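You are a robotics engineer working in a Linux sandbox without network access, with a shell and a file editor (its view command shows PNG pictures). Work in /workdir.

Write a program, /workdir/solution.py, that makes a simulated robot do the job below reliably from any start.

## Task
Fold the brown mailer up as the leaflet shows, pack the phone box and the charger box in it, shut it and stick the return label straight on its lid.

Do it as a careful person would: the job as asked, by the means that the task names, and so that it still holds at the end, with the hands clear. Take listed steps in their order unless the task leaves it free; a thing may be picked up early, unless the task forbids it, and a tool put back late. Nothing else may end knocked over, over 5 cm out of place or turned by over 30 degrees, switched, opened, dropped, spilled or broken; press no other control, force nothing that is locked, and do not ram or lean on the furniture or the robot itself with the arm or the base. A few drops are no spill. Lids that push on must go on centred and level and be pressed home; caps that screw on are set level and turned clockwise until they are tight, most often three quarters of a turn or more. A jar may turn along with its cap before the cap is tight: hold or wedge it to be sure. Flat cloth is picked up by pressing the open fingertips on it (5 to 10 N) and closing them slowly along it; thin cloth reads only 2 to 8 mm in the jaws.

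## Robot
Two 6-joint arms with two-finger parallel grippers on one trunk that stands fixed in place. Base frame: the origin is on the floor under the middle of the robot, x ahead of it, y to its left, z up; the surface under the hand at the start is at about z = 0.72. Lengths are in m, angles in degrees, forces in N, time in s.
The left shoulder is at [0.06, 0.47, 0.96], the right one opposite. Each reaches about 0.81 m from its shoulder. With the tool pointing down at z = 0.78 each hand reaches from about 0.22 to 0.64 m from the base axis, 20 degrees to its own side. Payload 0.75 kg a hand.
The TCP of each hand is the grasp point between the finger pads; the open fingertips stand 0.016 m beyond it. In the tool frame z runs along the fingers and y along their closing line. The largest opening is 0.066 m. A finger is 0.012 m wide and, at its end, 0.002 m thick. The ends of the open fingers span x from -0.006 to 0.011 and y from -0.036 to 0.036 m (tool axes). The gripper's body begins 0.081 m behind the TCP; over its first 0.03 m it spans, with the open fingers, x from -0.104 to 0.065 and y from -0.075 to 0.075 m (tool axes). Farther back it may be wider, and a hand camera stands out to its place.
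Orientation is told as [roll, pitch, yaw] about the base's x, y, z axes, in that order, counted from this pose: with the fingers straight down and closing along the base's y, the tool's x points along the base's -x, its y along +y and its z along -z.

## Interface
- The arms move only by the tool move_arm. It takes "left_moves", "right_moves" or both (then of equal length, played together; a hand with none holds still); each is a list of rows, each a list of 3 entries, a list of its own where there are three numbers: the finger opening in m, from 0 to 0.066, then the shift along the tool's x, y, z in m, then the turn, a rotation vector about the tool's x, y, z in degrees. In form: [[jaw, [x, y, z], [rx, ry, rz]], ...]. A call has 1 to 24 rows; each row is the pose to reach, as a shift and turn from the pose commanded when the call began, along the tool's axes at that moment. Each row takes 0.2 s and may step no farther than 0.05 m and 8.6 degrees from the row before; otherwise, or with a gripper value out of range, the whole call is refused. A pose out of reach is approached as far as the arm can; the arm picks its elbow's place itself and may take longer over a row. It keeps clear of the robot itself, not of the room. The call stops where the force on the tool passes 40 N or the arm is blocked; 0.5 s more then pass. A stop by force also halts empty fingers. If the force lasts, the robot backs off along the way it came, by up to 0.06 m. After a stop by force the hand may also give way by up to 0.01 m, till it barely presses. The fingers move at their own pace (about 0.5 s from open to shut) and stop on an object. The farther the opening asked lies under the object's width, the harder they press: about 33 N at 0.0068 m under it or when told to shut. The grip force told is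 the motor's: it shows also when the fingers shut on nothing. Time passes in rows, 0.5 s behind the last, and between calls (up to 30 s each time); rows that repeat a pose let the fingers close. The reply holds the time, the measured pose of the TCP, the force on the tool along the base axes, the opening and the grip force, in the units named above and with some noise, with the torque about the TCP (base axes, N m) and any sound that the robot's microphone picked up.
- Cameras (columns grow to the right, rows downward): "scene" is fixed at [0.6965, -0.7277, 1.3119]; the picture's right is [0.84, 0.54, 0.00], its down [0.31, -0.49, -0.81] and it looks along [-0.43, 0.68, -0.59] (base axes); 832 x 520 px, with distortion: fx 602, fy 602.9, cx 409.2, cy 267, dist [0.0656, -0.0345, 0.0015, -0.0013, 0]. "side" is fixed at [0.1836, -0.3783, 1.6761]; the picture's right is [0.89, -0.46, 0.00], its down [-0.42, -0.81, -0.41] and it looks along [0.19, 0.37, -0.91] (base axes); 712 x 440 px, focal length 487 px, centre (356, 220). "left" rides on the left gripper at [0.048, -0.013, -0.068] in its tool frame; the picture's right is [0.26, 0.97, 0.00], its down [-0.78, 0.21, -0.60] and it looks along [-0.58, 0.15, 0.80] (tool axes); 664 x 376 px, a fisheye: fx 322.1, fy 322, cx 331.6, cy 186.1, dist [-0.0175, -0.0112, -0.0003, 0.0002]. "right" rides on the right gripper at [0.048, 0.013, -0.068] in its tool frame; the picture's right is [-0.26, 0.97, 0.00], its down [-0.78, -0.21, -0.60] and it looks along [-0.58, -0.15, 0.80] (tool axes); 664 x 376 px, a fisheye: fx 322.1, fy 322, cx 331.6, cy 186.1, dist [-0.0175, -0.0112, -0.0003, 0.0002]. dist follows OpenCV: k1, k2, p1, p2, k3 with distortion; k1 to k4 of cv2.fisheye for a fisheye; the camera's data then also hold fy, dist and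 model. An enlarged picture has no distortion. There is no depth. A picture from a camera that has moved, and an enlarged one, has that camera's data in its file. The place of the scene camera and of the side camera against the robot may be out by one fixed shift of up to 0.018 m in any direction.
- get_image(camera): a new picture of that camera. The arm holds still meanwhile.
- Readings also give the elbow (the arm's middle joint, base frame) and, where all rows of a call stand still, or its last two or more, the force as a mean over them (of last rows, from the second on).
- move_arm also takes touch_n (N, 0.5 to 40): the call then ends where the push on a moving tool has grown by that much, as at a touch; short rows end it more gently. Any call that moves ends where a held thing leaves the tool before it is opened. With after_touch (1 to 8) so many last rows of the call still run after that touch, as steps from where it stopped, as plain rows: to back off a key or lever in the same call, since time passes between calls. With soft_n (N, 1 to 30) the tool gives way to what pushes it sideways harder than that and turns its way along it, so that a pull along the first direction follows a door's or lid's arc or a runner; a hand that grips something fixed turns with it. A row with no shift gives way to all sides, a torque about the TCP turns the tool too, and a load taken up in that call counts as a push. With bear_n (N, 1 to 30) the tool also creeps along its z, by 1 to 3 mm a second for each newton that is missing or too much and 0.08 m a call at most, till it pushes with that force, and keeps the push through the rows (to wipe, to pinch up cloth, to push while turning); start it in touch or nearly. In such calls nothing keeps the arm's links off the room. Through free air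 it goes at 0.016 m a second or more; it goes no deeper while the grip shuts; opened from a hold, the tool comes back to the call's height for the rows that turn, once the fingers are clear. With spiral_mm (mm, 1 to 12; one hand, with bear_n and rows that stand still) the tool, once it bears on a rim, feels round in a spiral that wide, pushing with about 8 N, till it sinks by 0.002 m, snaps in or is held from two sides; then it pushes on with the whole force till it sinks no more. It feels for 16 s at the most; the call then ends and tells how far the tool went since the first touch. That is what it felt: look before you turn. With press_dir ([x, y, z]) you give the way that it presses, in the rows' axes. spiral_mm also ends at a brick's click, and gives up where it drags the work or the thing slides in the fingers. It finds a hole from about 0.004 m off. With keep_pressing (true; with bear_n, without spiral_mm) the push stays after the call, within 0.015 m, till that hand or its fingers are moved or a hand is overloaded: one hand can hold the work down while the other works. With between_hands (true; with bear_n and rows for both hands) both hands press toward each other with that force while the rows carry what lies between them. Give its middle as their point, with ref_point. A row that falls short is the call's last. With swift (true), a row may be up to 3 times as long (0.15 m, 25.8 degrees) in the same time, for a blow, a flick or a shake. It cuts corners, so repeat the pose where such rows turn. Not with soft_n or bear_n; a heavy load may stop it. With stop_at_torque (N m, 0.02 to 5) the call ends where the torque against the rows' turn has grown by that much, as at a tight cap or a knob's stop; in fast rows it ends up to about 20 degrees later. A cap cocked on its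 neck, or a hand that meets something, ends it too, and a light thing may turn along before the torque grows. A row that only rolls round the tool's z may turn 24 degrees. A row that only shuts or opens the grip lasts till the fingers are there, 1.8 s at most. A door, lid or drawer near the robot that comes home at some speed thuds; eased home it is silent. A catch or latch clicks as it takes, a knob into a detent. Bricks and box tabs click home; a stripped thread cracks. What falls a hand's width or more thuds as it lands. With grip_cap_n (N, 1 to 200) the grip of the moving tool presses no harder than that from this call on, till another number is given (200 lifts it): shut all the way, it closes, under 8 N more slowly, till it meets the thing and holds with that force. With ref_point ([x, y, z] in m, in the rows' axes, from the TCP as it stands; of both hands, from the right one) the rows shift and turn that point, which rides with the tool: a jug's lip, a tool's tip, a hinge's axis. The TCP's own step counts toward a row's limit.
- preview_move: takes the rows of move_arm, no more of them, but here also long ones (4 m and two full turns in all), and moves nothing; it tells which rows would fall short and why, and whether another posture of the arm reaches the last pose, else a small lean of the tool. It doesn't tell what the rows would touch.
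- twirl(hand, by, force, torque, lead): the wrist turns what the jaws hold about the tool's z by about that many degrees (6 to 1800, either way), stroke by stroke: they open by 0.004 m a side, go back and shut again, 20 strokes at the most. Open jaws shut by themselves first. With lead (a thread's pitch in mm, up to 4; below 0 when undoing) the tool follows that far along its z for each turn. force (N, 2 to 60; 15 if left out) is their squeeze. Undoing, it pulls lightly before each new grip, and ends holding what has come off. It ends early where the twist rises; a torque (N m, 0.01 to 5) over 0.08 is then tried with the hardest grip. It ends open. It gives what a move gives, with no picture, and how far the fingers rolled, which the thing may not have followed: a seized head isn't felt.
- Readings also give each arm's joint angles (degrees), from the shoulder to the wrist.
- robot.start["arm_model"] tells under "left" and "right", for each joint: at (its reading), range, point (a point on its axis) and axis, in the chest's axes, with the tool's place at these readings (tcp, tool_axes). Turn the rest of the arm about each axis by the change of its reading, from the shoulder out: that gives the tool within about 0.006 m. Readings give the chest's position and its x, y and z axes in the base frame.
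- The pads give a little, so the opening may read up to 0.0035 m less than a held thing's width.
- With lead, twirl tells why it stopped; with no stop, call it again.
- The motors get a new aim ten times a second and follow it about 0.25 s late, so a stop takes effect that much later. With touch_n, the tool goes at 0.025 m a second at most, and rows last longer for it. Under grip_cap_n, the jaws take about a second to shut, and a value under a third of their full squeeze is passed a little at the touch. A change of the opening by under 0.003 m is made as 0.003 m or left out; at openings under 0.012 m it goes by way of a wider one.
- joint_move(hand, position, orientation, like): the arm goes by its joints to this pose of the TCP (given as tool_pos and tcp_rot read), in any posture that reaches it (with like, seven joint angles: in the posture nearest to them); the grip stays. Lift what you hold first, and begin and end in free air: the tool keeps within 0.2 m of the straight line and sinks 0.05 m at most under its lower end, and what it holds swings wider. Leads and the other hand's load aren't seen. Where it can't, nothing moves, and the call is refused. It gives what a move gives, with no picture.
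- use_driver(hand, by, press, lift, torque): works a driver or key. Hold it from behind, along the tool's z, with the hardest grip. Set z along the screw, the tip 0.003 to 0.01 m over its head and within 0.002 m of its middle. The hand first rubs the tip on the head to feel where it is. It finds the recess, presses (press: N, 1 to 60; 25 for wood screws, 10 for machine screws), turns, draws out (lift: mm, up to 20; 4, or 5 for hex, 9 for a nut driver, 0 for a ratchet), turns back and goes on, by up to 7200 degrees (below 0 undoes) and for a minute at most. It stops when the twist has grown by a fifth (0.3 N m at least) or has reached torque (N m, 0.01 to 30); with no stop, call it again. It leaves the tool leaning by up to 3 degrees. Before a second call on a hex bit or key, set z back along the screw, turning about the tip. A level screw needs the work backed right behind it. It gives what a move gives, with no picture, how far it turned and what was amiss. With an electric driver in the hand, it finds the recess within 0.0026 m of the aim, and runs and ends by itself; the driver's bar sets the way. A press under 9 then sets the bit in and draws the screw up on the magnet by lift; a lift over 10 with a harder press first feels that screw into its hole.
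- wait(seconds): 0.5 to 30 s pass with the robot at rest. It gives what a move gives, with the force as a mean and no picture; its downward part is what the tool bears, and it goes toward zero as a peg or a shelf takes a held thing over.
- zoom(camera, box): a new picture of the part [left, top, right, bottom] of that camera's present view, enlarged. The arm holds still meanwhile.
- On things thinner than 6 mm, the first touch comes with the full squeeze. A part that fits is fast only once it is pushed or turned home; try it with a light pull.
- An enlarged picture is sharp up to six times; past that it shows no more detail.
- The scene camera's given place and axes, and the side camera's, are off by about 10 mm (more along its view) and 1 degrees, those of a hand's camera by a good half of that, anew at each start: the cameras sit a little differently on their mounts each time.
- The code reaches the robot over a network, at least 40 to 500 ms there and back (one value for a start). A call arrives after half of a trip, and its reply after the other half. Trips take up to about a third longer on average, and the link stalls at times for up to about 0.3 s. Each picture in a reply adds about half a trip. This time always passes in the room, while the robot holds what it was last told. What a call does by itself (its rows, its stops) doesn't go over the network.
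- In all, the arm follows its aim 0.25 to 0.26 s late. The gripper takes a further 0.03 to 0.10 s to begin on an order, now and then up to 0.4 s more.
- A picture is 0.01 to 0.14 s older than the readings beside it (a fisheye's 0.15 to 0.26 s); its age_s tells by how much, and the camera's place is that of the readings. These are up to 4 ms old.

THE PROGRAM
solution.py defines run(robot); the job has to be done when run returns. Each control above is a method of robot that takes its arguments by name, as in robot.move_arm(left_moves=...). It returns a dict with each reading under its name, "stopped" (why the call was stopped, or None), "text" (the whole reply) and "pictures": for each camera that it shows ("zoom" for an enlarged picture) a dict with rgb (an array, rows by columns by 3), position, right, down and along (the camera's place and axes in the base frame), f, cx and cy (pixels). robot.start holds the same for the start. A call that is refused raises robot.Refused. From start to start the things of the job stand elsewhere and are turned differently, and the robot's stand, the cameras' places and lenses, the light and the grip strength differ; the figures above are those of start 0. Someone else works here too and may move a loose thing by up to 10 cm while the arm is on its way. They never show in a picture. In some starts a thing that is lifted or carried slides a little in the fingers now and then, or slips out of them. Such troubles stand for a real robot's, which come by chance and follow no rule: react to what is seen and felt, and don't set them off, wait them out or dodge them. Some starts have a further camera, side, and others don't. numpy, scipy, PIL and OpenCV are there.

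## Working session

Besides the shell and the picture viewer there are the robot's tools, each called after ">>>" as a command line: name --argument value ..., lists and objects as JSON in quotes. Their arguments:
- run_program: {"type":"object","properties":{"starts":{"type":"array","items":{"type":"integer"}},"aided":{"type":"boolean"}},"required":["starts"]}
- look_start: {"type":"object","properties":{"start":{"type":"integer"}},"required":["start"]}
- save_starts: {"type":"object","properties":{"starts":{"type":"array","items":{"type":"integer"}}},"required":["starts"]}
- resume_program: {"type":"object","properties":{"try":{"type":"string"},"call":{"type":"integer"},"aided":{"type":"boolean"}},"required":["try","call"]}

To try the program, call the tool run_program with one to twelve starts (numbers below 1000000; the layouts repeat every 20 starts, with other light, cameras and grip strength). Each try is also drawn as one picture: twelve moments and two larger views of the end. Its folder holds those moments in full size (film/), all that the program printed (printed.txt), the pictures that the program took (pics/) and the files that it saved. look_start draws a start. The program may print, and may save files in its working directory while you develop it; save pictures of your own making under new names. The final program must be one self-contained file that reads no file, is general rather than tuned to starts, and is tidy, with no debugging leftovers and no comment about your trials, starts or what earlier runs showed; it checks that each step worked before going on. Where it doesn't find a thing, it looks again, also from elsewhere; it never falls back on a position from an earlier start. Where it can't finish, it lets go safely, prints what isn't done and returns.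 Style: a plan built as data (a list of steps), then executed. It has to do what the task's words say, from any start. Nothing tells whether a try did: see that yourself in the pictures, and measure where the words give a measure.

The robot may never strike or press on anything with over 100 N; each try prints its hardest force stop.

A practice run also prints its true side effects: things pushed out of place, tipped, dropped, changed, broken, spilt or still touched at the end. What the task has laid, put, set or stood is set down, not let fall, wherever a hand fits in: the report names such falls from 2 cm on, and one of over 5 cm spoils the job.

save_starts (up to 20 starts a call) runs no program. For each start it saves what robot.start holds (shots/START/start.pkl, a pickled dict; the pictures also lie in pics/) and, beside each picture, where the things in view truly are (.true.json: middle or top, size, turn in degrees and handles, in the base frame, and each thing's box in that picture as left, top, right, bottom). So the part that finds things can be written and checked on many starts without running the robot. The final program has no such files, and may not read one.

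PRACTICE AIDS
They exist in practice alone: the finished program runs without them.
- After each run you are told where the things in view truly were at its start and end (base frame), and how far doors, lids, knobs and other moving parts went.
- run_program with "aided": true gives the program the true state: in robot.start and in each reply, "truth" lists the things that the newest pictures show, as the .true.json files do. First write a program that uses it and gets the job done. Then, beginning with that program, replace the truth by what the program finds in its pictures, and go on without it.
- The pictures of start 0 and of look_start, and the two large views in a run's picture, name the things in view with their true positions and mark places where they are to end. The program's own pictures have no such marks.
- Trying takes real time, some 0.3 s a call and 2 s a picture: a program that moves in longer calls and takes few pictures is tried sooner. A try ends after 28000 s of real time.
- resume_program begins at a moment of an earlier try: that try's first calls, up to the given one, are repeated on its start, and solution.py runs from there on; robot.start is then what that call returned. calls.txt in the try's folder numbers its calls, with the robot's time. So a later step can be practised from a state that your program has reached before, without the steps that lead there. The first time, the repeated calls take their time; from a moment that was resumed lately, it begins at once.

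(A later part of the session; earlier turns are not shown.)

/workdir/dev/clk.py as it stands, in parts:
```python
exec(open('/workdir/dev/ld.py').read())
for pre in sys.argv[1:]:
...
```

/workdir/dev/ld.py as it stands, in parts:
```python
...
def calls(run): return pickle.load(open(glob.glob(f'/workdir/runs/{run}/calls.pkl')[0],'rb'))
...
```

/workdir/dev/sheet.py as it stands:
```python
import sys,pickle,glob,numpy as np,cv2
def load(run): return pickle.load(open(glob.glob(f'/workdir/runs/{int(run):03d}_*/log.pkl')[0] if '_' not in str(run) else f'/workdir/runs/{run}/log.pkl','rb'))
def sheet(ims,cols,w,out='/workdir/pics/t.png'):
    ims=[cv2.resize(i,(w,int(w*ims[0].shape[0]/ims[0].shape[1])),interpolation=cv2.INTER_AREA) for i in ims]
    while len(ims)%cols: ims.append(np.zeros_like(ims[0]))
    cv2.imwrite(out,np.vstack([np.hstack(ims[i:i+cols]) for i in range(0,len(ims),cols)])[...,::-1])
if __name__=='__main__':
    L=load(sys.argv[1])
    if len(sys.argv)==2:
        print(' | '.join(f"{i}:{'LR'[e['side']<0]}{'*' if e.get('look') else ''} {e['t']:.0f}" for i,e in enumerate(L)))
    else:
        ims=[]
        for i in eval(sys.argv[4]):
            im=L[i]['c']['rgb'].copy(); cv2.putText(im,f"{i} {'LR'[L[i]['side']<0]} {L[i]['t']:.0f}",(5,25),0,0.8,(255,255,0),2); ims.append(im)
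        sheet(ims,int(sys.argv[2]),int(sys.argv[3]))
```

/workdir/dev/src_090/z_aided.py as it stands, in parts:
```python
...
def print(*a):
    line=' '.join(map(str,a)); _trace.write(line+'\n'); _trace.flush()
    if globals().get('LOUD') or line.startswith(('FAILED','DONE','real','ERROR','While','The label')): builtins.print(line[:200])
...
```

```bash
cd /workdir/src; cat g_room.py z_aided.py
```

```text
# ---------------------------------------------------------------- room for the strokes

# Solids of the hand, from (x0, x1, y0, y1) at one distance behind the fingertips to the next.
FINGER = (((-2.5, 7.5, 0, 2), 0), ((-9, 14, 1.5, 11.5), 25), ((-22, 25, 4.5, 31), 75), ((-22, 25, 6, 41), 97))
HAND_BODY = ((((-20, 20, -73, 73), 95), ((-20, 20, -73, 73), 115)),
             (((-32, 32, -32, 32), 115), ((-32, 32, -32, 32), 240)),
             (((-110, -60, -22, 22), 110), ((-110, -25, -22, 22), 155)),
             (((35, 65, -30, 30), 82), ((25, 65, -30, 30), 115)))
PLATFORM_X, PLATFORM_TOP = 0.186, 134       # the robot's own stand
FAR_X = 0.625                               # the work stays on this side of the leaflets
RIGHT_Y = -0.27                             # and on this side of the bench's right part
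CARD_ALLOWANCE = 10                         # the card may come this much nearer to a thing than a hand
CELL, CELLS = 5, 241
Bounds = namedtuple('Bounds', 'right left near')     # within these the table is known to be there and free


def skin(sections, step=9):
    """Points on the surface of a solid, in the tool frame (mm)."""
    points = []
    for (a, near), (b, far) in zip(sections, sections[1:]):
        for t in np.linspace(0, 1, int((far - near) / step) + 2):
            x0, x1, y0, y1 = np.add(a, t * np.subtract(b, a))
            corners = np.array([(x0, y0), (x1, y0), (x1, y1), (x0, y1)])
            ring = np.r_[along(corners, step)[0], np.c_[corners, np.zeros(4)]]
            points.append(ring + [0, 0, 16 - near - t * (far - near)])
    return np.vstack(points)


FINGER_SKIN, BODY_SKIN = skin(FINGER), np.vstack([skin(part) for part in HAND_BODY])


def hand_points(T, jaw):
    finger = FINGER_SKIN + [0, jaw / 2, 0]
    return apply(T, np.vstack([finger, finger * [1, -1, 1], BODY_SKIN]) / 1e3)


def card_points(angles):
    frames = fold(angles)
    return np.vstack([apply(frames[name], along(panel.outline, 3.5)[0]) for name, panel in PANELS.items()])


class Thing(namedtuple('Thing', 'pose size')):
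    """A block: the pose of its top's middle, and its length, width and height."""

    def rim(self):
        outline = apply(self.pose, along(rectangle(*self.size[:2]), 0.012, 0)[0])
        return np.r_[outline, self.pose[None, :3, 3]][:, :2]

    def height(self):
        return (self.pose[2, 3] - TABLE) * 1e3


class Sweep:
    """The space that a stroke takes up, in the mailer's frame, and the arms' ways through it."""

    def __init__(self, stroke, side, *shapes):
        self.card = np.vstack([np.zeros((0, 3))] + [card_points(angles) for angles in shapes])
        self.legs, points, commanded = [], [np.zeros((0, 3))], []
        for hand in (1, -1):
            last = None
            for who, verb, ways, options in stroke:
                if hand * side not in who:
                    continue
                if verb == 'turn' or not self.legs:
                    last = None
                    self.legs.append((hand, options.get('flip', False), []))
                for way in ways:
                    T = way.pose(hand)
                    count = int(max(np.divide(apart(last[0], T), (0.012, 8)))) + 1 if last else 1
                    for t in np.arange(1, count + 1) / count:
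                        at, jaw = (blend(last[0], T, t), last[1] + t * (way.jaw - last[1])) if last else (T, way.jaw)
                        points.append(hand_points(at, jaw) * 1e3)
                        commanded.append(points[-1] + UP * way.push[2])
                        if t == 1 or round(t * count) % 3 == 0:
                            self.legs[-1][2].append(at)
                    last = T, way.jaw
        self.points, self.maps = np.vstack(points), {}
        everything = np.r_[self.card, self.points]
        raised = np.vstack(commanded + [self.card[self.card[:, 2] > 70] + (CARD_ALLOWANCE, 0, 0)])
        self.hulls = [cv2.convexHull(np.float32(np.r_[p[p[:, 2] < height, :2], [[0, 0]]]))[:, 0]
                      for p, height in ((raised, PLATFORM_TOP), (everything, 80), (everything, 18))]

    def distances(self, height):
        """A map of the distance (mm) to the nearest swept point below a height."""
        height = round(height)
        if height not in self.maps:
            maps = []
            for points in (self.card, self.points):
                cells = np.clip(points[points[:, 2] < height, :2] / CELL + CELLS / 2, 0, CELLS - 1).astype(int)
                taken = np.zeros((CELLS, CELLS), np.uint8)
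                taken[cells[:, 0], cells[:, 1]] = 1
                taken = cv2.morphologyEx(taken, cv2.MORPH_CLOSE, np.ones((3, 3), np.uint8))
                for outline in cv2.findContours(taken, cv2.RETR_EXTERNAL, cv2.CHAIN_APPROX_SIMPLE)[0]:
                    cv2.fillPoly(taken, [outline], 1)
                outside, inside = (cv2.distanceTransform(m, cv2.DIST_L2, 5) for m in (1 - taken, taken))
                maps.append((np.minimum(outside, CELLS) - inside - 0.5) * CELL)
            self.maps[height] = np.minimum(maps[0] + CARD_ALLOWANCE, maps[1])
        return self.maps[height]

    def clearance(self, places, things):
        """The gap (mm) to the nearest thing for each place (x, y, yaw) of the mailer."""
        x, y, c, s = places[:, :1], places[:, 1:2], np.cos(places[:, 2:]), np.sin(places[:, 2:])
        gap = np.full(len(places), 99.)
        for thing in things:
            dx, dy = thing.rim()[:, 0] - x, thing.rim()[:, 1] - y
            u, v = (np.clip(w * 1e3 / CELL + CELLS / 2, 0, CELLS - 1).astype(int)
                    for w in (c * dx + s * dy, c * dy - s * dx))
            gap = np.minimum(gap, self.distances(thing.height() + 9)[u, v].min(1))
        return gap

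    def margins(self, places, bounds):
        """The gaps (mm) left to the robot's stand, to the far limit, and to the right and left bounds."""
        def extent(hull, axis):
            yaw = places[:, 2:] - axis * np.pi / 2
            return places[:, axis, None] * 1e3 + np.cos(yaw) * hull[:, 0] - np.sin(yaw) * hull[:, 1]

        return np.c_[extent(self.hulls[0], 0).min(1) - PLATFORM_X * 1e3, FAR_X * 1e3 - extent(self.hulls[1], 0).max(1),
                     extent(self.hulls[2], 1).min(1) - bounds.right * 1e3, (bounds.left - places[:, 1]) * 1e3 - 110]

    def leeway(self, place, arms):
        """The least leeway (degrees) of the arms' joints with the mailer at this place."""
        box, least = planar(*place), 99
        for hand, flip, poses in self.legs:
            q = postures(hand, box @ poses[0])[flip]
            to_read = inv(arms[hand].error(q)) @ box
            for T in poses:
                q = ik(hand, to_read @ T, q)
                least = min(least, leeway(q))
            if least < -5:
                break
        return least


PLACES = np.array([(x, y, rad(yaw)) for x in np.arange(0.27, 0.451, 0.005)
                   for y in np.arange(-0.16, 0.241, 0.01) for yaw in range(-24, 25, 4)])
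SHIFTS = np.array(list(product(np.arange(-0.26, 0.2, 0.01), np.arange(-0.08, 0.12, 0.01), [0])))
Choice = namedtuple('Choice', 'cost option place tow')


def span(places, place):
    """How far places lie from another, in mm, a degree counting as two."""
    return norm((places - place) * (1e3, 1e3, 2 * deg(1)), axis=-1)


def shortfall(value, wanted):
    """A cost that begins where a margin is less than wanted, and rises steeply once none is left."""
    return np.maximum(wanted - value, 0) + 10 * np.maximum(-value, 0)


class Planner:
    """Chooses where on the table the mailer lies for a stroke, and how it is towed there."""

    def __init__(self, arms, things, bounds, errand=None):
        """errand holds the points that a hand passes when it fetches something."""
        self.arms, self.things, self.bounds = arms, things, bounds
        self.errand = None if errand is None else cKDTree(errand)

    def crowding(self, sweep, places):
        return (2 * shortfall(sweep.clearance(places, self.things), 22)
                + shortfall(sweep.margins(places, self.bounds), 6) @ (3, 1, 1, 1))

    def strain(self, sweep, place):
        cost = 4 * shortfall(sweep.leeway(place, self.arms), 7)
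        if self.errand:
            cost += 3 * shortfall(self.errand.query(apply(planar(*place), sweep.card / 1e3))[0].min() * 1e3 - 8, 18)
        return cost

    def cost(self, sweep, place, ideal):
        return self.crowding(sweep, place[None])[0] + self.strain(sweep, place) + 0.15 * span(place, ideal)

    def tow(self, tows, start, end):
        """The cost and the index of the best way to tow the mailer from start to end."""
        path = np.linspace(start, end, 8)
        costs = []
        for sweep in tows:
            margins = sweep.margins(path, self.bounds)
            gaps = np.c_[sweep.clearance(path, self.things) - 12, margins[:, 1:]]
            costs.append(3 * np.maximum(np.minimum(gaps[0], 0) - gaps.min(0), 0).sum()
                         + 3 * shortfall(margins[:, 0].min(), 2)
                         + 4 * shortfall(min(sweep.leeway(place, self.arms) for place in (start, end)), 3))
            if costs[-1] == 0:
                break
        return min(costs), int(np.argmin(costs))

    def best(self, sweeps, tows, now, ideal, fee, handicap):
        """The cheapest choice of a sweep, a place and, if need be, a tow.

        A tow costs a fee, and each sweep a handicap more than the one before.
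        """
        best = min(Choice(self.cost(sweep, now, ideal) + handicap * k, k, now, None) for k, sweep in enumerate(sweeps))
        travel = 0.15 * span(PLACES, ideal) + 0.04 * span(PLACES, now) + fee
        for k, sweep in enumerate(sweeps):
            costs = self.crowding(sweep, PLACES) + travel + handicap * k
            tried = []
            for i in np.argsort(costs):
                if costs[i] >= best.cost or len(tried) > 400:
                    break
                if any(span(PLACES[i], place) < min(excess / 4, 30) for place, excess in tried):
                    continue
                cost = costs[i] + self.strain(sweep, PLACES[i])
                if cost < best.cost:
                    extra, tow = self.tow(tows, now, PLACES[i])
                    cost += extra
                    if cost < best.cost:
                        best = Choice(cost, k, PLACES[i], tow)
                tried.append((PLACES[i], cost - best.cost))
        return best

    def parking(self, thing, lying, now, needs):
        """The cost and the shift that take a thing clear of some (sweep, place) needs, past the mailer as it lies."""
        x, y = thing.pose[0, 3] + SHIFTS[:, 0], thing.rim()[:, 1].max() + SHIFTS[:, 1]
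        fine = (x >= self.bounds.near) & (x <= max(thing.pose[0, 3], 0.58)) & (y <= self.bounds.left + 0.002)
        others = cKDTree(np.vstack([other.rim() for other in self.things]))
        wanted = min(lying.clearance(now[None], [thing])[0], CARD_ALLOWANCE + 6)
        for t in np.linspace(0.1, 1, 10):
            fine &= lying.clearance(now - t * SHIFTS, [thing]) >= wanted
            fine &= others.query(thing.rim() + t * SHIFTS[:, None, :2])[0].min(1) > 0.01 + 0.025 * (t == 1)
        gap = np.min([sweep.clearance(place - SHIFTS, [thing]) for sweep, place in needs], 0)
        costs = np.where(fine, shortfall(gap, 22) + 0.5 * shortfall(gap, 40) + 60 * norm(SHIFTS, axis=1), np.inf)
        return costs.min(), SHIFTS[costs.argmin()]


# ---- development harness (logging only)
import pickle, glob, time, traceback, builtins
np.set_printoptions(precision=3,suppress=True,linewidth=170)
_trace=open('trace.txt','w')
def print(*a):
    line=' '.join(map(str,a)); _trace.write(line+'\n'); _trace.flush()
    if globals().get('LOUD') or line.startswith(('FAILED','DONE','real','ERROR','While','The label')): builtins.print(line[:200])
SHORT={'front wall':'front','back wall':'back','lid':'lid','tuck flap':'tuck'}
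for w,s,g in(('left','L',1),('right','R',-1)):
    for a,k in(('front ear','front_ear'),('back ear','back_ear'),('lid wing','wing'),('outer wall','outer'),('wall top','top'),('inner wall','inner')): SHORT[w+' '+a]=k+s
class Spy:
    def __init__(s,robot): s.r=robot; s.Refused=robot.Refused; s.start=robot.start; s.truth={}; s.now={}; s.n=0; s.t=0; s.log=[]; s.calls=[]; s.seen(robot.start); s.told={}; s.tag=''
    def seen(s,r):
        s.t=r.get('time',s.t); now={SHORT.get(t['name'].replace('brown mailer ',''),t['name']):t for t in r.get('truth',[])}; s.now.update(now); s.truth.update(now)
        odd=[l for l in r['text'].split('\n') if l.startswith(('stopped','heard')) or 'short' in l and 'joints allow' not in l]
        if odd: print('   !',round(s.t),re.sub(r'\(the readings.*|; the commanded.*|stopped in |the force on the tool passed its limit|, approached as far as the arm can','',' '.join(odd))[:130])
    def __getattr__(s,name):
        def call(**kw):
            s.n+=1
            try: r=getattr(s.r,name)(**kw)
            except s.Refused as e: print('   refused',name,str(e)[:200]); raise
            s.seen(r)
            if 'left_tool_pos' in r: s.last=r; s.calls.append((s.n,name,s.tag,kw,{k:v for k,v in r.items() if k not in('pictures','truth')}))
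            return r
        return call
    def angles(s): return {k:v['now'] for k,v in s.now.items() if k in PANELS}
def wrap(owner,name):
    def deco(f):
        old=owner[name] if isinstance(owner,dict) else getattr(owner,name); new=lambda *a,**k:f(old,*a,**k)
        owner.__setitem__(name,new) if isinstance(owner,dict) else setattr(owner,name,new)
    return deco
@wrap(Driver,'photos')
def _(old,self,*arms):
    s=self.robot; s.now={}; V=old(self,*arms)
    for v in V: s.log.append(dict(c=v.camera,side=v.arm.side,q=v.q,cal=v.arm.calibration,T=v.pose(),width=v.arm.width,tag=s.tag,truth=dict(s.truth),now=list(s.now),t=s.t,hand=v.arm.pose(),other=self.arms[-v.arm.side].pose()))
    return V
_m=[0]
@wrap(Tracker,'misfit')
def _(old,self,x): _m[0]=old(self,x); return _m[0]
@wrap(Tracker,'search')
def _(old,self,x): print(f'    search (misfit {_m[0]:.3f})'); return old(self,x)
@wrap(Job,'look')
def _(old,self,**ex):
    s=self.robot; before=dict(box=self.box,angles=dict(self.angles),expected=ex,locked=set(self.locked))
    try: return old(self,**ex)
    finally:
        for e in s.log[-2:]: e.update(look=True,before=before,box=self.box,angles=dict(self.angles))
        D=inv(before['box'])@self.box; A={k:v for k,v in self.angles.items() if abs(v-s.told.get(k,0))>3.5}; s.told.update(A); T=s.angles()
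        print(f'  {s.t:.0f}s #{len(s.log)-2}',' '.join(f'{k}={v:.0f}' for k,v in A.items()),'| moved',(D[:2,3]*1e3).round().astype(int),int(deg(xy_yaw(D)[2]).round()),f'm{_m[0]*100:.1f}'*int(_m[0]>0.005),*[f'{k}!{T[k]:.0f}' for k in T if abs(T[k]-self.angles[k])>7])
@wrap(Planner,'best')
def _(old,self,sweeps,*a):
    c=old(self,sweeps,*a); _,k,place,tow=c; w=sweeps[k]
    print(f'  plan {c.cost:.0f} opt{k} {place[:2]} {deg(place[2]):.0f} tow={tow} gap {w.clearance(place[None],self.things)[0]:.0f} margin {w.margins(place[None],self.bounds).min():.0f} lee {w.leeway(place,self.arms):.0f} things {len(self.things)}'); return c
@wrap(Job,'slide')
def _(old,self,name,shift):
    p=self.things[name].pose[:2,3]; print('    slide',name,p,shift[:2]); old(self,name,shift); print('    slid, off by',((self.things[name].pose[:2,3]-p-shift[:2])*1e3).round())
@wrap(Job,'sight_label')
def _(old,self,hold): r=old(self,hold); print('    hold',np.round(hold,1),np.round(r,1)); return r
@wrap(globals(),'calibrate')
def _(old,*a): r=old(*a); print('  misses',(r[1]*1e3).round(1)); return r
@wrap(globals(),'find_blank')
def _(old,*a): r=old(*a); print('  blank',xy_yaw(r[0]),f'{r[1]:.2f}'); return r
@wrap(globals(),'best_spot')
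def _(old,views,name,z,middle,radius):
    r=old(views,name,z,middle,radius)
    if radius<0.2 and r[1] is not None: print(f'    in box: {name} {r[0]:.2f}',((r[1][:2,3]-middle)*1e3).round(),deg(xy_yaw(r[1])[2]).round(1))
    return r
@wrap(Job,'note')
def _(old,self,name,T):
    if name not in self.things or apart(T,self.things[name].pose)[0]>0.012: print('    seen',name,T[:2,3],deg(xy_yaw(T)[2]).round())
    old(self,name,T)
@wrap(Job,'sight_box')
def _(old,self,name): g=old(self,name); print('    grasp',round(g.cost),g.R[:,2].round(2),g.put.jaw); return g
@wrap(Job,'label_skew')
def _(old,self,v): r=old(self,v); print('    skew',r); return r
@wrap(Job,'back_off')
def _(old,self,*a,**k):
    tb=sys.exc_info()[2]
    if tb: print('    at',[(f.name,f.lineno) for f in traceback.extract_tb(tb)][1:4],f'call {self.robot.n} t {self.robot.t:.0f} #{len(self.robot.log)}'); self.drive.photos(*self.arms.values())
    old(self,*a,**k)
import sys
_settles=[]
@wrap(Driver,'settle')
def _(old,self,arms):
    n=self.robot.n; a=[norm(x.miss())*1e3 for x in arms]; old(self,arms); b=[norm(x.miss())*1e3 for x in arms]; _settles.append((self.robot.n-n,max(a),max(b)))
    if max(b)>2.5: print(f'    settle {self.robot.t:.0f}s',np.round(a,1),np.round(b,1))
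@wrap(Driver,'do_ground')
def _(old,self,arms,f):
    old(self,arms,f)
    if abs(arms[0].rise)>0.0025: print(f'    ground {self.robot.t:.0f}s {arms[0].name} {arms[0].rise*1e3:.1f}')
def checkpoint(job,i):
    s=job.robot; st=dict(i=i,cal={k:a.calibration for k,a in job.arms.items()},rows={k:tuple([a.row.command,tuple(a.row.aim),a.row.q,a.trailing,a.trim]) for k,a in job.arms.items()},things={k:tuple(t) for k,t in job.things.items()},told=s.told,
        job={k:(tuple(v) if k in('bounds','hold') and v else v) for k,v in vars(job).items() if k not in('robot','drive','arms','things')},t=s.t,n=s.n)
    pickle.dump(st,open(f'ck{i:02d}.pkl','wb'))
def restore(job,path):
    st=pickle.load(open(path,'rb')); s=job.robot; vars(job).update(st['job']); s.told=st['told']; job.things={k:Thing(*t) for k,t in st['things'].items()}
    for k,a in job.arms.items(): a.calibration=st['cal'][k]; c,aim,q,a.trailing,a.trim=st['rows'][k]; a.row=Row(c,Aim(*aim),q)
    if job.bounds: job.bounds=Bounds(*(tuple(job.bounds)+(0.215,))[:3])
    s.n+=st['n']; return st['i']
def run(robot):
    s=Spy(robot); job=Job(s); first=0; t0=time.time()
    try:
        if RESUME and robot.start["time"]>5: first=restore(job,min((f'/workdir/runs/{r}/ck{i:02d}.pkl' for r,i in RESUME),key=lambda p:abs(pickle.load(open(p,'rb'))['t']-robot.start['time'])))
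        if first and "PREP" in globals(): first=PREP(job) or first
        for i,step in list(enumerate(PLAN))[first:(LAST if first else globals().get("LAST0",99))+1]:
            checkpoint(job,i); print(f'{i} {step.title} @{s.n}'); s.tag=step.title
            if not job.carry_out(step._replace(tries=min(step.tries,TRIES))): print('FAILED',step.title); job.back_off(); break
        else: checkpoint(job,min(LAST+1,len(PLAN))); print('DONE @',s.n)
    except Exception as e: print('ERROR',repr(e),[(f.name,f.lineno) for f in traceback.extract_tb(e.__traceback__)])
    print('settles',np.mean(_settles+[(0,0,0)],0).round(1)); print('real',round(time.time()-t0)); pickle.dump(s.log,open('log.pkl','wb')); pickle.dump(s.calls,open('calls.pkl','wb'))

TRACE=globals().get('TRACE')
if TRACE:
    _go=Driver.do_go; _last={}
    def traced(self,arms,frame,*ways,**o):
        s=self.robot; mode=TRACE(s,arms,ways,o)
        if not mode: return _go(self,arms,frame,*ways,**o)
        for k,w in enumerate(ways):
            try: _go(self,arms,frame,w,**{**o,'hold':o.get('hold',0) if k==len(ways)-1 else 0})
            finally:
                if mode>1: self.photos(*[arms[0],self.arms[-arms[0].side]][:mode-1])
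                A={k:v for k,v in s.angles().items() if abs(v-_last.setdefault(k,v))>1.5}; _last.update(A); out=''
                for a in arms:
                    tip=apply(inv(frame)@a.pose(),w.offset(a.side))*1e3*[1,a.side,1]; F=frame[:3,:3].T@s.last[a.name+'_contact_force']*[1,a.side,1]
                    out+=f' {a.name[0]} d{(tip-w.p).round().astype(int)} F{F.round().astype(int)} w{a.width*1e3:.1f}/{a.grip:.0f}'
                print(f'#{len(s.log)-1} {w.p.round().astype(int)}{out}',' '.join(f'{k}={v:.1f}' for k,v in A.items()))
    Driver.do_go=traced
```

```bash
cd /workdir/src; cat d_vision.py e_calib.py; cat ../dev/ld.py ../dev/ed.py
```

```text
# ---------------------------------------------------------------- seeing

FIELD = np.array([(0.05, 0.8), (-0.6, 0.6)])        # the ranges of x and y in which things are sought


class View:
    """A picture, the joint angles of the arm that took it, and what its pixels tell."""

    def __init__(self, camera, arm=None):
        self.camera, self.arm, self.q = camera, arm, arm and arm.q
        self.as_read = camera_pose(camera)
        image = cv2.GaussianBlur(np.float32(camera['rgb']), (0, 0), 0.7)
        red, blue, grey = image[..., 0], image[..., 2], image.mean(2)
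        warmth = (red - blue) / (red + blue + 10)
        lit = grey > 0.6 * np.percentile(grey, 80)
        self.warmth = warmth - np.percentile(warmth[lit], 30)
        self.light = grey / np.percentile(grey[lit & (np.abs(self.warmth) < 0.02)], 60)
        dark = np.uint8((self.light < 0.42) & (cv2.blur(self.warmth, (3, 3)) < 0.18))
        dark = cv2.morphologyEx(dark, cv2.MORPH_OPEN, np.ones((7, 7), np.uint8))
        self.clear = np.float32(1 - cv2.dilate(dark, np.ones((5, 5), np.uint8)))    # neither a finger nor the feeder
        brown = np.clip((self.warmth - 0.13) / 0.06, -1, 1) * self.clear
        gaps = cv2.connectedComponents(np.uint8(brown <= 0))[1]
        self.brown = np.where(gaps == np.bincount(gaps[gaps > 0]).argmax(), brown, np.maximum(brown, 0))
        shade = np.log(grey + 12)
        slope = np.hypot(cv2.Sobel(shade, -1, 1, 0), cv2.Sobel(shade, -1, 0, 1)) / 8
        self.edge = (slope / (slope + 0.04) - 0.25) * self.clear

    def pose(self, calibration=None):
        if self.arm is None:
            return self.as_read
        c = self.arm.calibration if calibration is None else calibration
        return self.arm.error(self.q, c) @ self.as_read @ twist(c[:6])

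    def cover(self, polygons):
        """The mask of polygons that are given in pixels."""
        mask = np.zeros(self.light.shape, np.uint8)
        for polygon in polygons:
            cv2.fillPoly(mask, [fixed(polygon)], 1, shift=4)
        return mask

    def traced(self, *groups):
        """How well (weight, segments) groups of lines lie on edges. No pixel counts twice."""
        lines = np.zeros(self.light.shape, np.uint8)
        for weight, segments in groups:
            cv2.polylines(lines, list(fixed(segments)), False, 255 * weight, 1, cv2.LINE_AA, 4)
        return np.vdot(np.float32(lines), self.edge) / 255


def fixed(pixels):
    return np.int32(np.clip(pixels, -2000, 2000) * 16)


def climb(score, x, moves, rounds):
    """Maximise a score by trial moves, which are halved after each round."""
    best = score(x)
    for size in 0.5 ** np.arange(rounds):
        for _ in range(5):
            start = x
            for trial in moves * size:
                for step in (trial, -trial):
                    before = best
                    while (value := score(x + step)) > best:
                        best, x = value, x + step
                    if best > before:
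                        break
            if x is start:
                break
            leap = x - start
            while (value := score(x + leap)) > best:
                best, x = value, x + leap
    return x


class Outline:
    """The outlines of all panels in short segments, and how they look from a camera."""

    ORIGIN = np.array([130, 240])

    def __init__(self):
        self.owners = np.full((420, 480), -1, np.int8)      # the panel at each millimetre of the flat blank
        rings = []
        for k, panel in enumerate(PANELS.values()):
            cv2.fillPoly(self.owners, [np.int32((panel.outline + self.ORIGIN)[:, ::-1] * 16)], k, shift=4)
            rings.append(along(panel.outline, 8, 0))
        self.points, self.normals = (np.vstack(part) for part in zip(*rings))
        counts = [len(points) for points, _ in rings]
        self.panel, self.ends = np.repeat(np.arange(len(rings)), counts), np.cumsum(counts)
        self.next = np.arange(1, len(self.points) + 1)
        self.next[self.ends - 1] = self.ends - counts
        self.middles = (self.points + self.points[self.next]) / 2
        parents = np.array([list(PANELS).index(p.parent) if p.parent else -2 for p in PANELS.values()] + [-2])
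        beyond = self.owner(self.middles + 1.5 * self.normals)
        self.crease = (parents[beyond] == self.panel) | (parents[self.panel] == beyond)

    def owner(self, points):
        i, j = (np.clip(points[..., k] + self.ORIGIN[k] + 0.5, 0, self.owners.shape[k] - 1).astype(int) for k in (0, 1))
        return self.owners[i, j]

    def draw(self, camera, T, frames):
        """The pixels of the outlines, and which segments are in sight, from a camera at T on the mailer."""
        R, t = frames[:, :3, :3], frames[:, :3, 3]
        eyes = np.einsum('kji,kj->ki', R, T[:3, 3] * 1e3 - t)
        sight = eyes[self.panel] - self.points
        face = -np.sign(sight[:, 2] * (sight * self.normals).sum(1)) * CARD / 2
        points = np.einsum('nij,nj->ni', R[self.panel], self.points + face[:, None] * UP) + t[self.panel]
        middles = (points + points[self.next]) / 2
        local = (middles - t[:, None]) @ R
        behind = local[..., 2] * np.sign(eyes[:, 2:]) < -CARD * 0.6
        k, n = np.nonzero(behind)
        hits = local[k, n] + (eyes[k] - local[k, n]) * (local[k, n, 2] / (local[k, n, 2] - eyes[k, 2]))[:, None]
        seen = np.ones(len(points), bool)
        seen[n[self.owner(hits) == k]] = False
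        return project(camera, T, points / 1e3), seen

    def match(self, view, T, frames):
        """How well the mailer covers the brown of a view and lies on its edges."""
        pixels, seen = self.draw(view.camera, T, frames)
        mask = view.cover(np.split(pixels, self.ends[:-1]))
        segments = np.stack([pixels, pixels[self.next]], 1)
        edges = view.traced((0.5, segments[seen & self.crease]), (1, segments[seen & ~self.crease]))
        return cv2.mean(view.brown, mask)[0] * cv2.countNonZero(mask) + 5 * edges, mask


OUTLINE = Outline()
HINGES = list(PANELS)[1:]


class Tracker:
    """Fits the mailer's place and its loose hinges to some views.

    A state is x, y and yaw, followed by the angles of the loose hinges.
    """

    def __init__(self, views, box, angles, expected, loose):
        self.views, self.cameras, self.z = views, [view.pose() for view in views], box[2, 3]
        self.angles, self.loose = angles, loose
        self.before, self.hoped = (np.r_[xy_yaw(box), [state[name] for name in loose]]
                                   for state in (angles, {**angles, **expected}))
        self.moving = [k + 3 for k, name in enumerate(loose) if name in expected]
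        self.pairs = [[3 + loose.index(PANELS[name].parent), 3 + k] for k, name in enumerate(loose)
                      if name in expected and PANELS[name].parent in expected]
        self.stiffness = np.array([0, 0, 0] + [2 if name in expected else 6 for name in loose])

    def unpack(self, x):
        return planar(*x[:3], self.z), {**self.angles, **dict(zip(self.loose, x[3:]))}

    def matches(self, x):
        box, angles = self.unpack(x)
        frames = np.array(list(fold(angles).values()))
        return [OUTLINE.match(view, inv(box) @ T, frames) for view, T in zip(self.views, self.cameras)]

    def score(self, x):
        change = np.minimum(np.abs(x - self.before), np.abs(x - self.hoped))
        return sum(value for value, _ in self.matches(x)) - self.stiffness @ np.minimum(change, 25)

    def misfit(self, x):
        """The share of the card on which the views and the state disagree."""
        wrong = whole = 0
        for view, (_, mask) in zip(self.views, self.matches(x)):
            blobs = cv2.connectedComponents(np.uint8(view.brown > 0) | mask)[1]
            fringe = cv2.dilate(mask, np.ones((41, 41), np.uint8)) > mask
            stray = np.isin(blobs, np.unique(blobs[mask > 0])) & (view.brown > 0) & fringe
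            bare = (mask > 0) & (view.brown < 0) & (np.abs(view.warmth) < 0.025) & (view.light < 1.1)
            wrong += cv2.erode(np.uint8(stray | bare), np.ones((4, 4), np.uint8)).sum()
            whole += (mask * view.clear).sum()
        return wrong / whole if whole > 3000 else 1

    def scan(self, x, indices, values):
        trials = np.tile(x, (len(values) + 1, 1))
        trials[1:, indices] = values
        return max(trials, key=self.score)

    def refine(self, x, slide, bend, rounds):
        axes = np.eye(len(x))
        bends = np.vstack([axes[3:], *(axes[a] - 2 * axes[b] for a, b in self.pairs)]) * bend
        slides = axes[:3] * [[0.001], [0.001], [rad(0.6)]] * slide
        return climb(self.score, x, np.vstack([slides, bends]) if bend else slides, rounds)

    def follow(self, shifts=((0, 0, 0),)):
        """The best state near the known place, or near that place shifted."""
        starts = [self.scan(x, [0, 1, 2], x[:3] + shifts) for x in np.unique([self.hoped, self.before], axis=0)]
        x = max((self.refine(x, 12, 0, 3) for x in starts), key=self.score)
        for pair in self.pairs:
            x = self.scan(x, pair, list(product(range(-5, 110, 15), repeat=2)))
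        for k in self.moving:
            x = self.scan(x, k, range(-32, 112, 4))
        return self.refine(x, 2, 4, 3)

    def search(self, x):
        """The best state when any hinge may have moved and the mailer may lie far off."""
        steps = np.arange(-0.15, 0.151, 0.03)
        x = max(x, self.follow(np.array(list(product(steps, steps, rad([-50, -25, 0, 25, 50]))))), key=self.score)
        for k in range(3, len(x)):
            x = self.scan(x, k, range(-30, 112, 6))
        return self.refine(x, 4, 8, 4)


def overhead(view, images, z, cell):
    """Images of a view, redrawn as from above at a height; NaN where the view shows nothing."""
    x, y = (np.arange(low, high, cell) for low, high in FIELD)
    pixels = project(view.camera, view.pose(), np.stack(np.broadcast_arrays(x[:, None], y, z), -1))
    inside = ((pixels > 1) & (pixels < np.array(view.light.shape[::-1]) - 2)).all(-1)
    return [np.where(inside, sample(image, pixels), np.nan) for image in images]


def find_blank(views):
    """The rough pose of the flat blank, and how much of it the views show."""
    cell, half = 0.004, 80
    brown = sum(np.nan_to_num(overhead(view, [view.brown], TABLE, cell)[0]) for view in views)
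    brown = np.pad(np.float32(np.clip(brown, -1, 1)), half)
    found = []
    for yaw in rad(range(-90, 91, 3)):
        mask = np.zeros((2 * half + 1,) * 2, np.uint8)
        for panel in PANELS.values():
            cv2.fillPoly(mask, [fixed((panel.outline @ rz(yaw)[:2, :2].T / 1e3 / cell + half)[:, ::-1])], 1, shift=4)
        pattern = np.float32(2. * mask - cv2.dilate(mask, np.ones((13, 13), np.uint8)))
        _, peak, _, (j, i) = cv2.minMaxLoc(cv2.matchTemplate(brown, pattern, cv2.TM_CCORR))
        found.append((peak / np.abs(pattern).sum(), *(FIELD[:, 0] + cell * np.array([i, j])), yaw))
    return planar(*max(found)[1:]), max(found)[0]


def free_edges():
    """Points and outward normals on the flat blank's rim and round its slots."""
    points, normals = (np.vstack(part) for part in zip(*(along(panel.outline, 4) for panel in PANELS.values())))
    free = np.all([OUTLINE.owner(points + gap * normals) < 0 for gap in (1.6, 3.5)], 0)
    holes, outward = (np.vstack(part) for part in zip(*(along(slot, 4) for slot in SLOTS)))
    return (np.r_[points[free], holes] + CARD * UP) / 1e3, np.r_[normals[free], -outward]


FREE_EDGES = free_edges()


def sight_blank(view, box):
    """The pose of a hand's camera on the flat blank, from the blank's edges; None if they do not fit."""
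    image = np.float32(view.camera['rgb'])
    brown = cv2.GaussianBlur(image[..., 0] - image[..., 2], (0, 0), 0.8)
    (points, normals), start, x = FREE_EDGES, inv(box) @ view.pose(), np.zeros(6)

    def pixels(x, shift=0):
        return project(view.camera, start @ twist(x), points + shift)

    def errors(x):
        return np.r_[((pixels(x) - edge) * out).sum(1)[good], x / np.repeat([0.02, 0.1], 3)]

    def across(channel, origin, steps):
        return sample(channel, origin[:, None] + np.multiply.outer(steps, out).swapaxes(0, 1))

    for radius in (40, 25, 15, 8, 5, 3, 3):
        here = pixels(x)
        out = (pixels(x, np.cross(normals, UP) / 1e3) - here)[:, ::-1] * (1, -1)
        out *= (np.sign(((pixels(x, normals / 1e3) - here) * out).sum(1)) / norm(out, axis=1))[:, None]
        steps = np.arange(-radius, radius + 0.1, 0.5)
        drop = across(brown, here, steps - 0.5) - across(brown, here, steps + 0.5)
        k = np.argmax((drop * (1 - 0.3 * np.abs(steps) / radius))[:, 1:-1], 1)
        a, b, c = (drop[np.arange(len(k)), k + i] for i in range(3))
        edge = here + out * (steps[k + 1] + 0.25 * np.clip((c - a) / np.maximum(2 * b - a - c, 1e-3), -1, 1))[:, None]
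        light = across(view.light, edge, [-3, 2, 3, 4, 6])
        good = ((b > 5) & (light[:, 1:].max(1) > 0.55 * light[:, 0]) & (across(brown, edge, [-3])[:, 0] > 20)
                & ((edge > 4) & (edge < np.array(brown.shape[::-1]) - 5)).all(1))
        if good.sum() < 10:
            return None
        x = least_squares(errors, x, loss='cauchy', f_scale=max(0.5, radius / 5), max_nfev=10,
                          x_scale=np.repeat([0.01, 0.05], 3)).x
    misses = np.abs(errors(x)[:-6])
    return start @ twist(x) if (misses < 1).sum() > 80 and np.median(misses) < 0.5 else None


def rectangle(length, width, middle=0):
    return np.array([(1, 1), (-1, 1), (-1, -1), (1, -1)]) * (length / 2, width / 2) + (middle, 0)


# A thing's top shows marks: rectangles (mm) that are lighter, darker or bluer than what is round them.
# The first one is sought first. A mark with a depth takes in the sides of the thing, too.
Mark = namedtuple('Mark', 'quality weight outline depth')
MARKS = {'phone': (Mark('blue', 0.4, rectangle(37, 37, -38), 0), Mark('light', 0.6, rectangle(132, 58), 0)),
         'charger': (Mark('blue', 1, rectangle(56, 40), 0.018),),
         'label': (Mark('light', 0.85, rectangle(80, 60), 0), Mark('dark', 0.15, rectangle(17, 44, -22.5), 0)),
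         'stuck label': (Mark('pale', 1, rectangle(80, 60), 0),)}
SIZES = {'phone': (0.132, 0.058, 0.018), 'charger': (0.056, 0.04, 0.018), 'label': (0.08, 0.06, 0.075)}


def spot(view, name, z, middle, radius):
    """Seek a thing's top at a height, within a radius of a point. Returns a likeness (up to 1) and its pose."""
    cell, eye, marks = 0.00125, view.pose()[:3, 3], MARKS[name]
    warmth, light, clear = overhead(view, [view.warmth, view.light, view.clear], z, cell)
    shade = np.log(np.maximum(light, 0.3)) / 0.07
    qualities = {'blue': np.clip(-warmth, 0, 0.2) / 0.025, 'pale': np.clip(-warmth, -0.2, 0) / 0.025,
                 'light': shade, 'dark': -shade}
    rims = [along(mark.outline, 9) for mark in marks]

    def at(image, xy):
        return sample(image, ((xy - FIELD[:, 0]) / cell)[..., ::-1])

    def likeness(places, yaw, gaps):
        total = 0
        for mark, rim in zip(marks, rims):
            points, normals = (part[:, :2] @ rz(yaw)[:2, :2].T / 1e3 for part in rim)
            points = places[:, None] + points
            toward = (eye[:2] - points) * mark.depth / (eye[2] - z + mark.depth)
            points += toward * ((toward * normals).sum(-1, keepdims=True) > 0)
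            for gap in gaps:
                contrast = at(qualities[mark.quality], points - gap * normals) - at(qualities[mark.quality], points + gap * normals)
                contrast *= at(clear, points - (gap + 3) * normals)
                total += mark.weight * np.nan_to_num(contrast / (np.abs(contrast) + 1)).mean(1) / len(gaps)
        return total

    steps = np.arange(-radius, radius, 0.005)
    seeds = np.stack(np.meshgrid(steps, steps), -1) + middle[:2]
    seeds = seeds[(at(warmth, seeds) < -0.08) if marks[0].quality == 'blue' else (at(warmth, seeds) < 0.1) & (at(light, seeds) > 0.55)]
    if not len(seeds):
        return 0, None
    found = []
    for yaw in rad(range(0, 360, 10)):
        places = seeds - rz(yaw)[:2, :2] @ marks[0].outline.mean(0) / 1e3
        values = likeness(places, yaw, (5,))
        found.append((values.max(), *places[values.argmax()], yaw))
    fits = [climb(lambda x: likeness(x[None, :2], x[2], (1.2, 3))[0], np.array(guess[1:]), np.diag([0.002, 0.002, 0.04]), 5)
            for guess in sorted(found)[-4:]]
    value, *place = max((likeness(x[None, :2], x[2], (3,))[0], *x) for x in fits)
    return value, planar(*place, z)


def best_spot(views, *arguments):
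    return max((spot(view, *arguments) for view in views), key=lambda found: found[0])


# ---------------------------------------------------------------- calibration on the flat blank

EXPECTED_ERROR = np.r_[[0.006] * 3, [0.012] * 6, 0.02, 0.02, 0.04, [0.002] * 3, [0.0015] * 3, [0.002] * 3]
# Fingertips, the azimuth that the hand points toward, its tilt and its roll.
SURVEY = (((0.34, 0.25, 0.89), -90, 0, 0), ((0.29, 0.05, 0.90), 0, 0, 0), ((0.33, 0.10, 0.85), -20, -12, -40),
          ((0.40, 0.13, 0.85), -70, 15, -70), ((0.33, 0.17, 0.85), -90, 0, 0), ((0.33, 0.08, 0.82), -90, 25, 25),
          ((0.32, 0.06, 0.83), -50, 30, 150), ((0.30, 0.06, 0.82), -30, 25, 20))


def survey_poses(side, y):
    for (x, out, z), azimuth, tilt, roll in SURVEY:
        R = rz(rad(azimuth * side)) @ ry(-rad(tilt)) @ DOWN @ rz(rad(roll * side))
        yield at_tip([x, out * side + y * (0.5 if y * side < 0 else 1), z], R)


def calibrate(arms, sightings, box):
    """Fit both arms' errors and the blank's pose to (view, camera pose on the blank) pairs.

    Returns the blank's pose and the miss (m) that is left for each view.
    """
    def unpack(x):
        return pose(box[:3, 3] + x[:3], rz(x[3]) @ box[:3, :3]), {1: x[4:25], -1: x[25:]}

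    def misses(x):
        at, calibration = unpack(x)
        errors = [inv(at @ seen) @ view.pose(calibration[view.arm.side]) for view, seen in sightings]
        return np.array([np.r_[apply(E, UP / 10) - UP / 10, 0.15 * rotvec(E[:3, :3])] for E in errors])

    scale = np.r_[[0.003] * 4, EXPECTED_ERROR, EXPECTED_ERROR]
    x = least_squares(lambda x: np.r_[misses(x).ravel() / 0.0004, x[2] / 0.003, x[4:] / scale[4:]],
                      np.zeros(len(scale)), loss='soft_l1', f_scale=2.5, x_scale=scale, max_nfev=15).x
    at, calibration = unpack(x)
    for side, arm in arms.items():
        arm.calibration = calibration[side]
    return at, np.abs(misses(x)).max(1)


import sys,os,pickle,glob,json
sys.path.insert(0,'/workdir/dev')
from sheet import load,sheet
for _f in 'a_math b_arms c_model d_vision e_calib f_strokes g_room h_job'.split(): exec(compile(open(f'/workdir/src/{_f}.py').read(),_f,'exec'))
np.set_printoptions(precision=3,suppress=True,linewidth=170)
def calls(run): return pickle.load(open(glob.glob(f'/workdir/runs/{run}/calls.pkl')[0],'rb'))
def ck(run,i): return pickle.load(open(glob.glob(f'/workdir/runs/{run}/ck{i:02d}.pkl')[0],'rb'))
def tips(run,t0,t1,i,sides=(1,-1)):
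    st=ck(run,i); arms={s:Arm(n) for s,n in ((1,'left'),(-1,'right')) if s in sides}
    for s in arms: arms[s].calibration=st['cal'][s]
    for n,name,tag,kw,r in calls(run):
        if t0<=r['time']<=t1:
            out=''
            for s,a in arms.items():
                a.update(r); out+=f" {a.name[0]} {(apply(inv(st['job']['box'])@a.pose(),TIP)*1e3).round(1)} F{np.round(r[a.name+'_contact_force'])} w{a.width*1e3:.1f}"
            print(n,round(r['time']),out)
def sub(f,a,b,n=1):
    f='/workdir/src/'+f; s=open(f).read(); assert s.count(a)>=1,(f,a); open(f,'w').write(s.replace(a,b) if n==0 else s.replace(a,b,n))
def cut(f,a,b,new):
    f='/workdir/src/'+f; s=open(f).read(); i=s.index(a); j=s.index(b,i) if b else len(s); open(f,'w').write(s[:i]+new+s[j:])
```

```bash
cd /workdir; ls runs | tail -20; cat runs/094_start26/trace.txt | cut -c1-170; diff <(sed -n '/^ROLL_KEYS/,/^def seat/p' dev/src_090/f_strokes.py) <(sed -n '/^ROLL_KEYS/,/^def seat/p' src/f_strokes.py)
```

```text
084_start17
084_start18
084_start3
085_start2
086_start18
087_start1
088_start18
089_start1
090_start22
090_start26
090_start28
090_start34
090_start37
090_start38
091_start23
091_start26
091_start37
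092_start37
093_start26
094_start26
9 roll the left side over @509
  plan 17 opt0 [ 0.347 -0.007] -12 tow=None gap 22 margin 13 lee 5 things 4
#0 [-28 168  74] l d[ 1 -3 -1] F[-3  2  2] w15.6/0 
#1 [-28 142  82] l d[ 2 -2 -1] F[-1  1 -3] w15.5/0 outerL=59.1
#2 [-28 118  85] l d[ 2 -2  0] F[-4  3  2] w24.2/0 outerL=75.4 back_earL=86.1
#3 [-28 100  85] l d[-1 -4  3] F[-3  4  1] w35.9/0 outerL=88.5 back_earL=89.2
#4 [-28  88  81] l d[ 0 -6  2] F[-4  4  3] w43.9/0 topL=16.1 innerL=29.9 outerL=90.4
#5 [-28  81  72] l d[ 0 -8  1] F[-3  3  5] w41.2/1 topL=45.2 innerL=31.6
#6 [-28  80  63] l d[ 0 -3 -2] F[ 0 -1  7] w32.2/1 topL=75.6 outerL=85.8 back_earL=91.8
   ! 912 row 3 (left hand): the held thing left the tool
#7 [-28  80  55] l d[-2  0 -4] F[-4  3  3] w20.2/3 topL=78.2 outerL=88.1 innerL=66.7 back_earL=89.1
#8 [-28  79  60] l d[ 0 -4  6] F[-1  0 -2] w27.4/1 topL=55.2 innerL=44.0
#9 [-28  71  59] l d[ 4 -4  9] F[-4  3  3] w38.4/1 innerL=42.0 outerL=82.5
#10 [-28  68  53] l d[ 4 -2  6] F[-4  3  3] w42.4/0 topL=64.1 innerL=48.1
#11 [-28  67  45] l d[ 4 -4  8] F[-3  2  5] w39.6/0 topL=61.5 innerL=57.2 outerL=86.4 back_earL=97.2
#12 [-28  67  34] l d[ 3 -2  5] F[-4  5  3] w32.0/1 topL=78.9 innerL=60.8 back_earL=89.1
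#13 [-28  71  23] l d[ 4 -4  8] F[-4  4  3] w30.1/0 innerL=65.8 topL=84.2 outerL=88.2 back=83.8
#14 [-28  80  21] l d[ 4 -5 14] F[-4 -1  1] w27.5/1 innerL=75.1
#15 [-28  90  23] l d[ 4 -4 13] F[ 3 -1 -2] w8.6/30 topL=69.9 innerL=110.2 outerL=89.9
   ! 953 heard: click, click
#16 [-28  90  18] l d[ 6 -5 10] F[-6  5 15] w9.4/11 innerL=99.5 topL=80.9 back=87.6
#17 [-28  78  94] l d[ 3 -7 10] F[ 0 -1 -2] w36.2/0 
#18 [-28 118 119] l d[ 3 -4 10] F[ 4 -2 -2] w36.2/0 
#19 [-15 195 145] l d[ 1 -5 11] F[-1 -1 -4] w36.2/0 
  979s #20 back_earL=88 outerL=100 topL=-12 innerL=85 | moved [-2 -3] 0  topL!80 outerL!90 innerL!99
  1002s #22 back=89 outerL=90 topL=85 innerL=100 | moved [0 4] 0  innerL!90
DONE @ 611
settles [1.  2.2 0.7]
real 97
1,4c1,4
< ROLL_KEYS = {'over': ((190, 78, 38, 16, 0, 0), (168, 68, 38, 16, 0, 0), (143, 67, 38, 16, 0, 0),
<                       (117, 74, 38, 32, 0, 0), (88, 75, 38, 54, 0, 2)),
<              'crease': ((81, 67, 30, 50, 0, 6), (81, 58, 22, 44, 0, 10)),
<              'ease': ((80, 63, 22, 44, 0, 1), (71, 60, 22, 44, 0, 1), (68, 53, 20, 42, 0, 3)),
---
> ROLL_KEYS = {'over': ((196, 76, 38, 16, 0, 0), (168, 74, 38, 16, 0, 0), (142, 82, 38, 16, 0, 0),
>                       (118, 85, 38, 24, 0, 0), (100, 85, 38, 36, -1, 0), (88, 81, 36, 44, -3, 2),
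>                       (81, 72, 33, 42, -3, 5), (80, 63, 30, 32, -2, 8), (80, 55, 27, 21, -2, 10)),
>              'ease': ((79, 60, 26, 26, 0, 2), (71, 59, 22, 38, 0, 1), (68, 53, 20, 42, 0, 3)),
19c19
<         return (move('go', squeeze(-2, 18, grip - 1), hold=3, grip_cap_n=grip)
---
>         return (move('go', squeeze(-2, 18, grip - 1), hold=8, grip_cap_n=grip)
22,29c22,27
<     over, crease, ease, again, down = ([Way((-28, v, z), lean(9, slope, 180), jaw, 1, push=(0, out, -force))
<                                         for v, z, slope, jaw, out, force in keys] for keys in ROLL_KEYS.values())
<     if creased:
<         stroke = reach(again[0].but((0, 0, 45)), again[0], flip=True) + move('go', *again[1:], step=7, turn=4, hold=1)
<     else:
<         stroke = (reach(over[0].but((0, 10, 45)), *over[:2], flip=True) + move('go', *over[2:], step=10, hold=1)
<                   + move('go', crease[0], step=5, hold=1) + move('go', crease[1], step=5, hold=1)
<                   + move('dwell', seconds=10) + move('go', *ease, step=5, hold=1))
---
>     over, ease, again, down = ([Way((-28, v, z), lean(9, slope, 180), jaw, 1, push=(0, out, -force))
>                                 for v, z, slope, jaw, out, force in keys] for keys in ROLL_KEYS.values())
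>     first, *ways = again if creased else over
>     stroke = reach(first.but((0, 10, 45)), first, flip=True) + move('go', *ways, step=7, turn=4, hold=2)
>     if not creased:
>         stroke += move('dwell', seconds=10) + move('go', *ease, step=5, hold=1)
34c32
<     for grip in (19, 25):
---
>     for grip in (19, 25, 25):
```

```bash
cd /workdir; cat > /tmp/a.py <<'E'
exec(open('/workdir/dev/ld.py').read())
C=calls('094_start26')
for n,name,tag,kw,r in C:
    if r['stopped']: print(n,name,{k:v for k,v in kw.items() if 'moves' not in k}); print(r['text']); print(r.keys())
import collections
cnt=collections.Counter()
for f in glob.glob('/workdir/runs/0[89]*/calls.pkl'):
    for n,name,tag,kw,r in pickle.load(open(f,'rb')):
        if r['stopped']: cnt[(name,re.sub(r'[\d.]+','#',r['stopped'])[:300])]+=1
for k,v in cnt.items(): print(v,k)
E
python3 /tmp/a.py
```

```text
543 move_arm {}
time: 911.5
left_tool_pos: [0.3316, 0.1002, 0.7762]
left_tcp_rot: [24.7, -7.3, 163.0]
left_contact_force: [-1.9, 0.7, 0.6]
left_mean force: [-0.68, 3.68, 9.09]
left_wrist_torque: [-0.03, -0.07, 0.01]
left_gripper_width: 0.0202
left_grasp_force: 4.3
left_joint angles: [43.0, 35.7, 0.0, 99.5, -143.6, -46.0, 1.6]
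left_elbow: [0.2231, 0.318, 1.169]
right_tool_pos: [0.3265, -0.0318, 0.7404]
right_tcp_rot: [-24.4, -4.9, 148.0]
right_contact_force: [0.0, -1.7, 3.0]
right_mean force: [1.31, 1.12, 21.05]
right_wrist_torque: [-0.04, -0.02, 0.04]
right_gripper_width: 0.0
right_grasp_force: 24.0
right_joint angles: [56.8, 39.9, 0.0, 100.2, 17.7, 16.2, -106.2]
right_elbow: [0.1899, -0.2711, 1.152]
left joints allow a turn about the tool's z of: [170.0, -170.0]
chest position: [0.0001, 0.0, 0.96]
chest axes: [[1.0, 0.0, 0.0001], [0.0, 1.0, 0.0], [-0.0001, 0.0, 1.0]]
stops so far: 1, the hardest at 40 N
stopped in row 3 (left hand): the held thing left the tool; the commanded pose is now the measured one
dict_keys(['stopped', 'text', 'time', 'left_tool_pos', 'left_tcp_rot', 'left_contact_force', 'left_mean force', 'left_wrist_torque', 'left_gripper_width', 'left_grasp_force', 'left_joint angles', 'left_elbow', 'right_tool_pos', 'right_tcp_rot', 'right_contact_force', 'right_mean force', 'right_wrist_torque', 'right_gripper_width', 'right_grasp_force', 'right_joint angles', 'right_elbow', "left joints allow a turn about the tool's z of", 'chest position', 'chest axes', 'stops so far', 'stopped in row 3 (left hand)'])
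17 ('move_arm', 'stopped in row # (left hand): the held thing left the tool; the commanded pose is now the measured one')
14 ('move_arm', 'stopped in row # (left hand): the force on the tool passed its limit at # N (the readings are from after the stop); the commanded pose is now the measured one')
6 ('move_arm', 'stopped in row # (right hand): the held thing left the tool; the commanded pose is now the measured one')
5 ('move_arm', 'stopped in row # (right hand): the force on the tool passed its limit at # N (the readings are from after the stop); the commanded pose is now the measured one')
```

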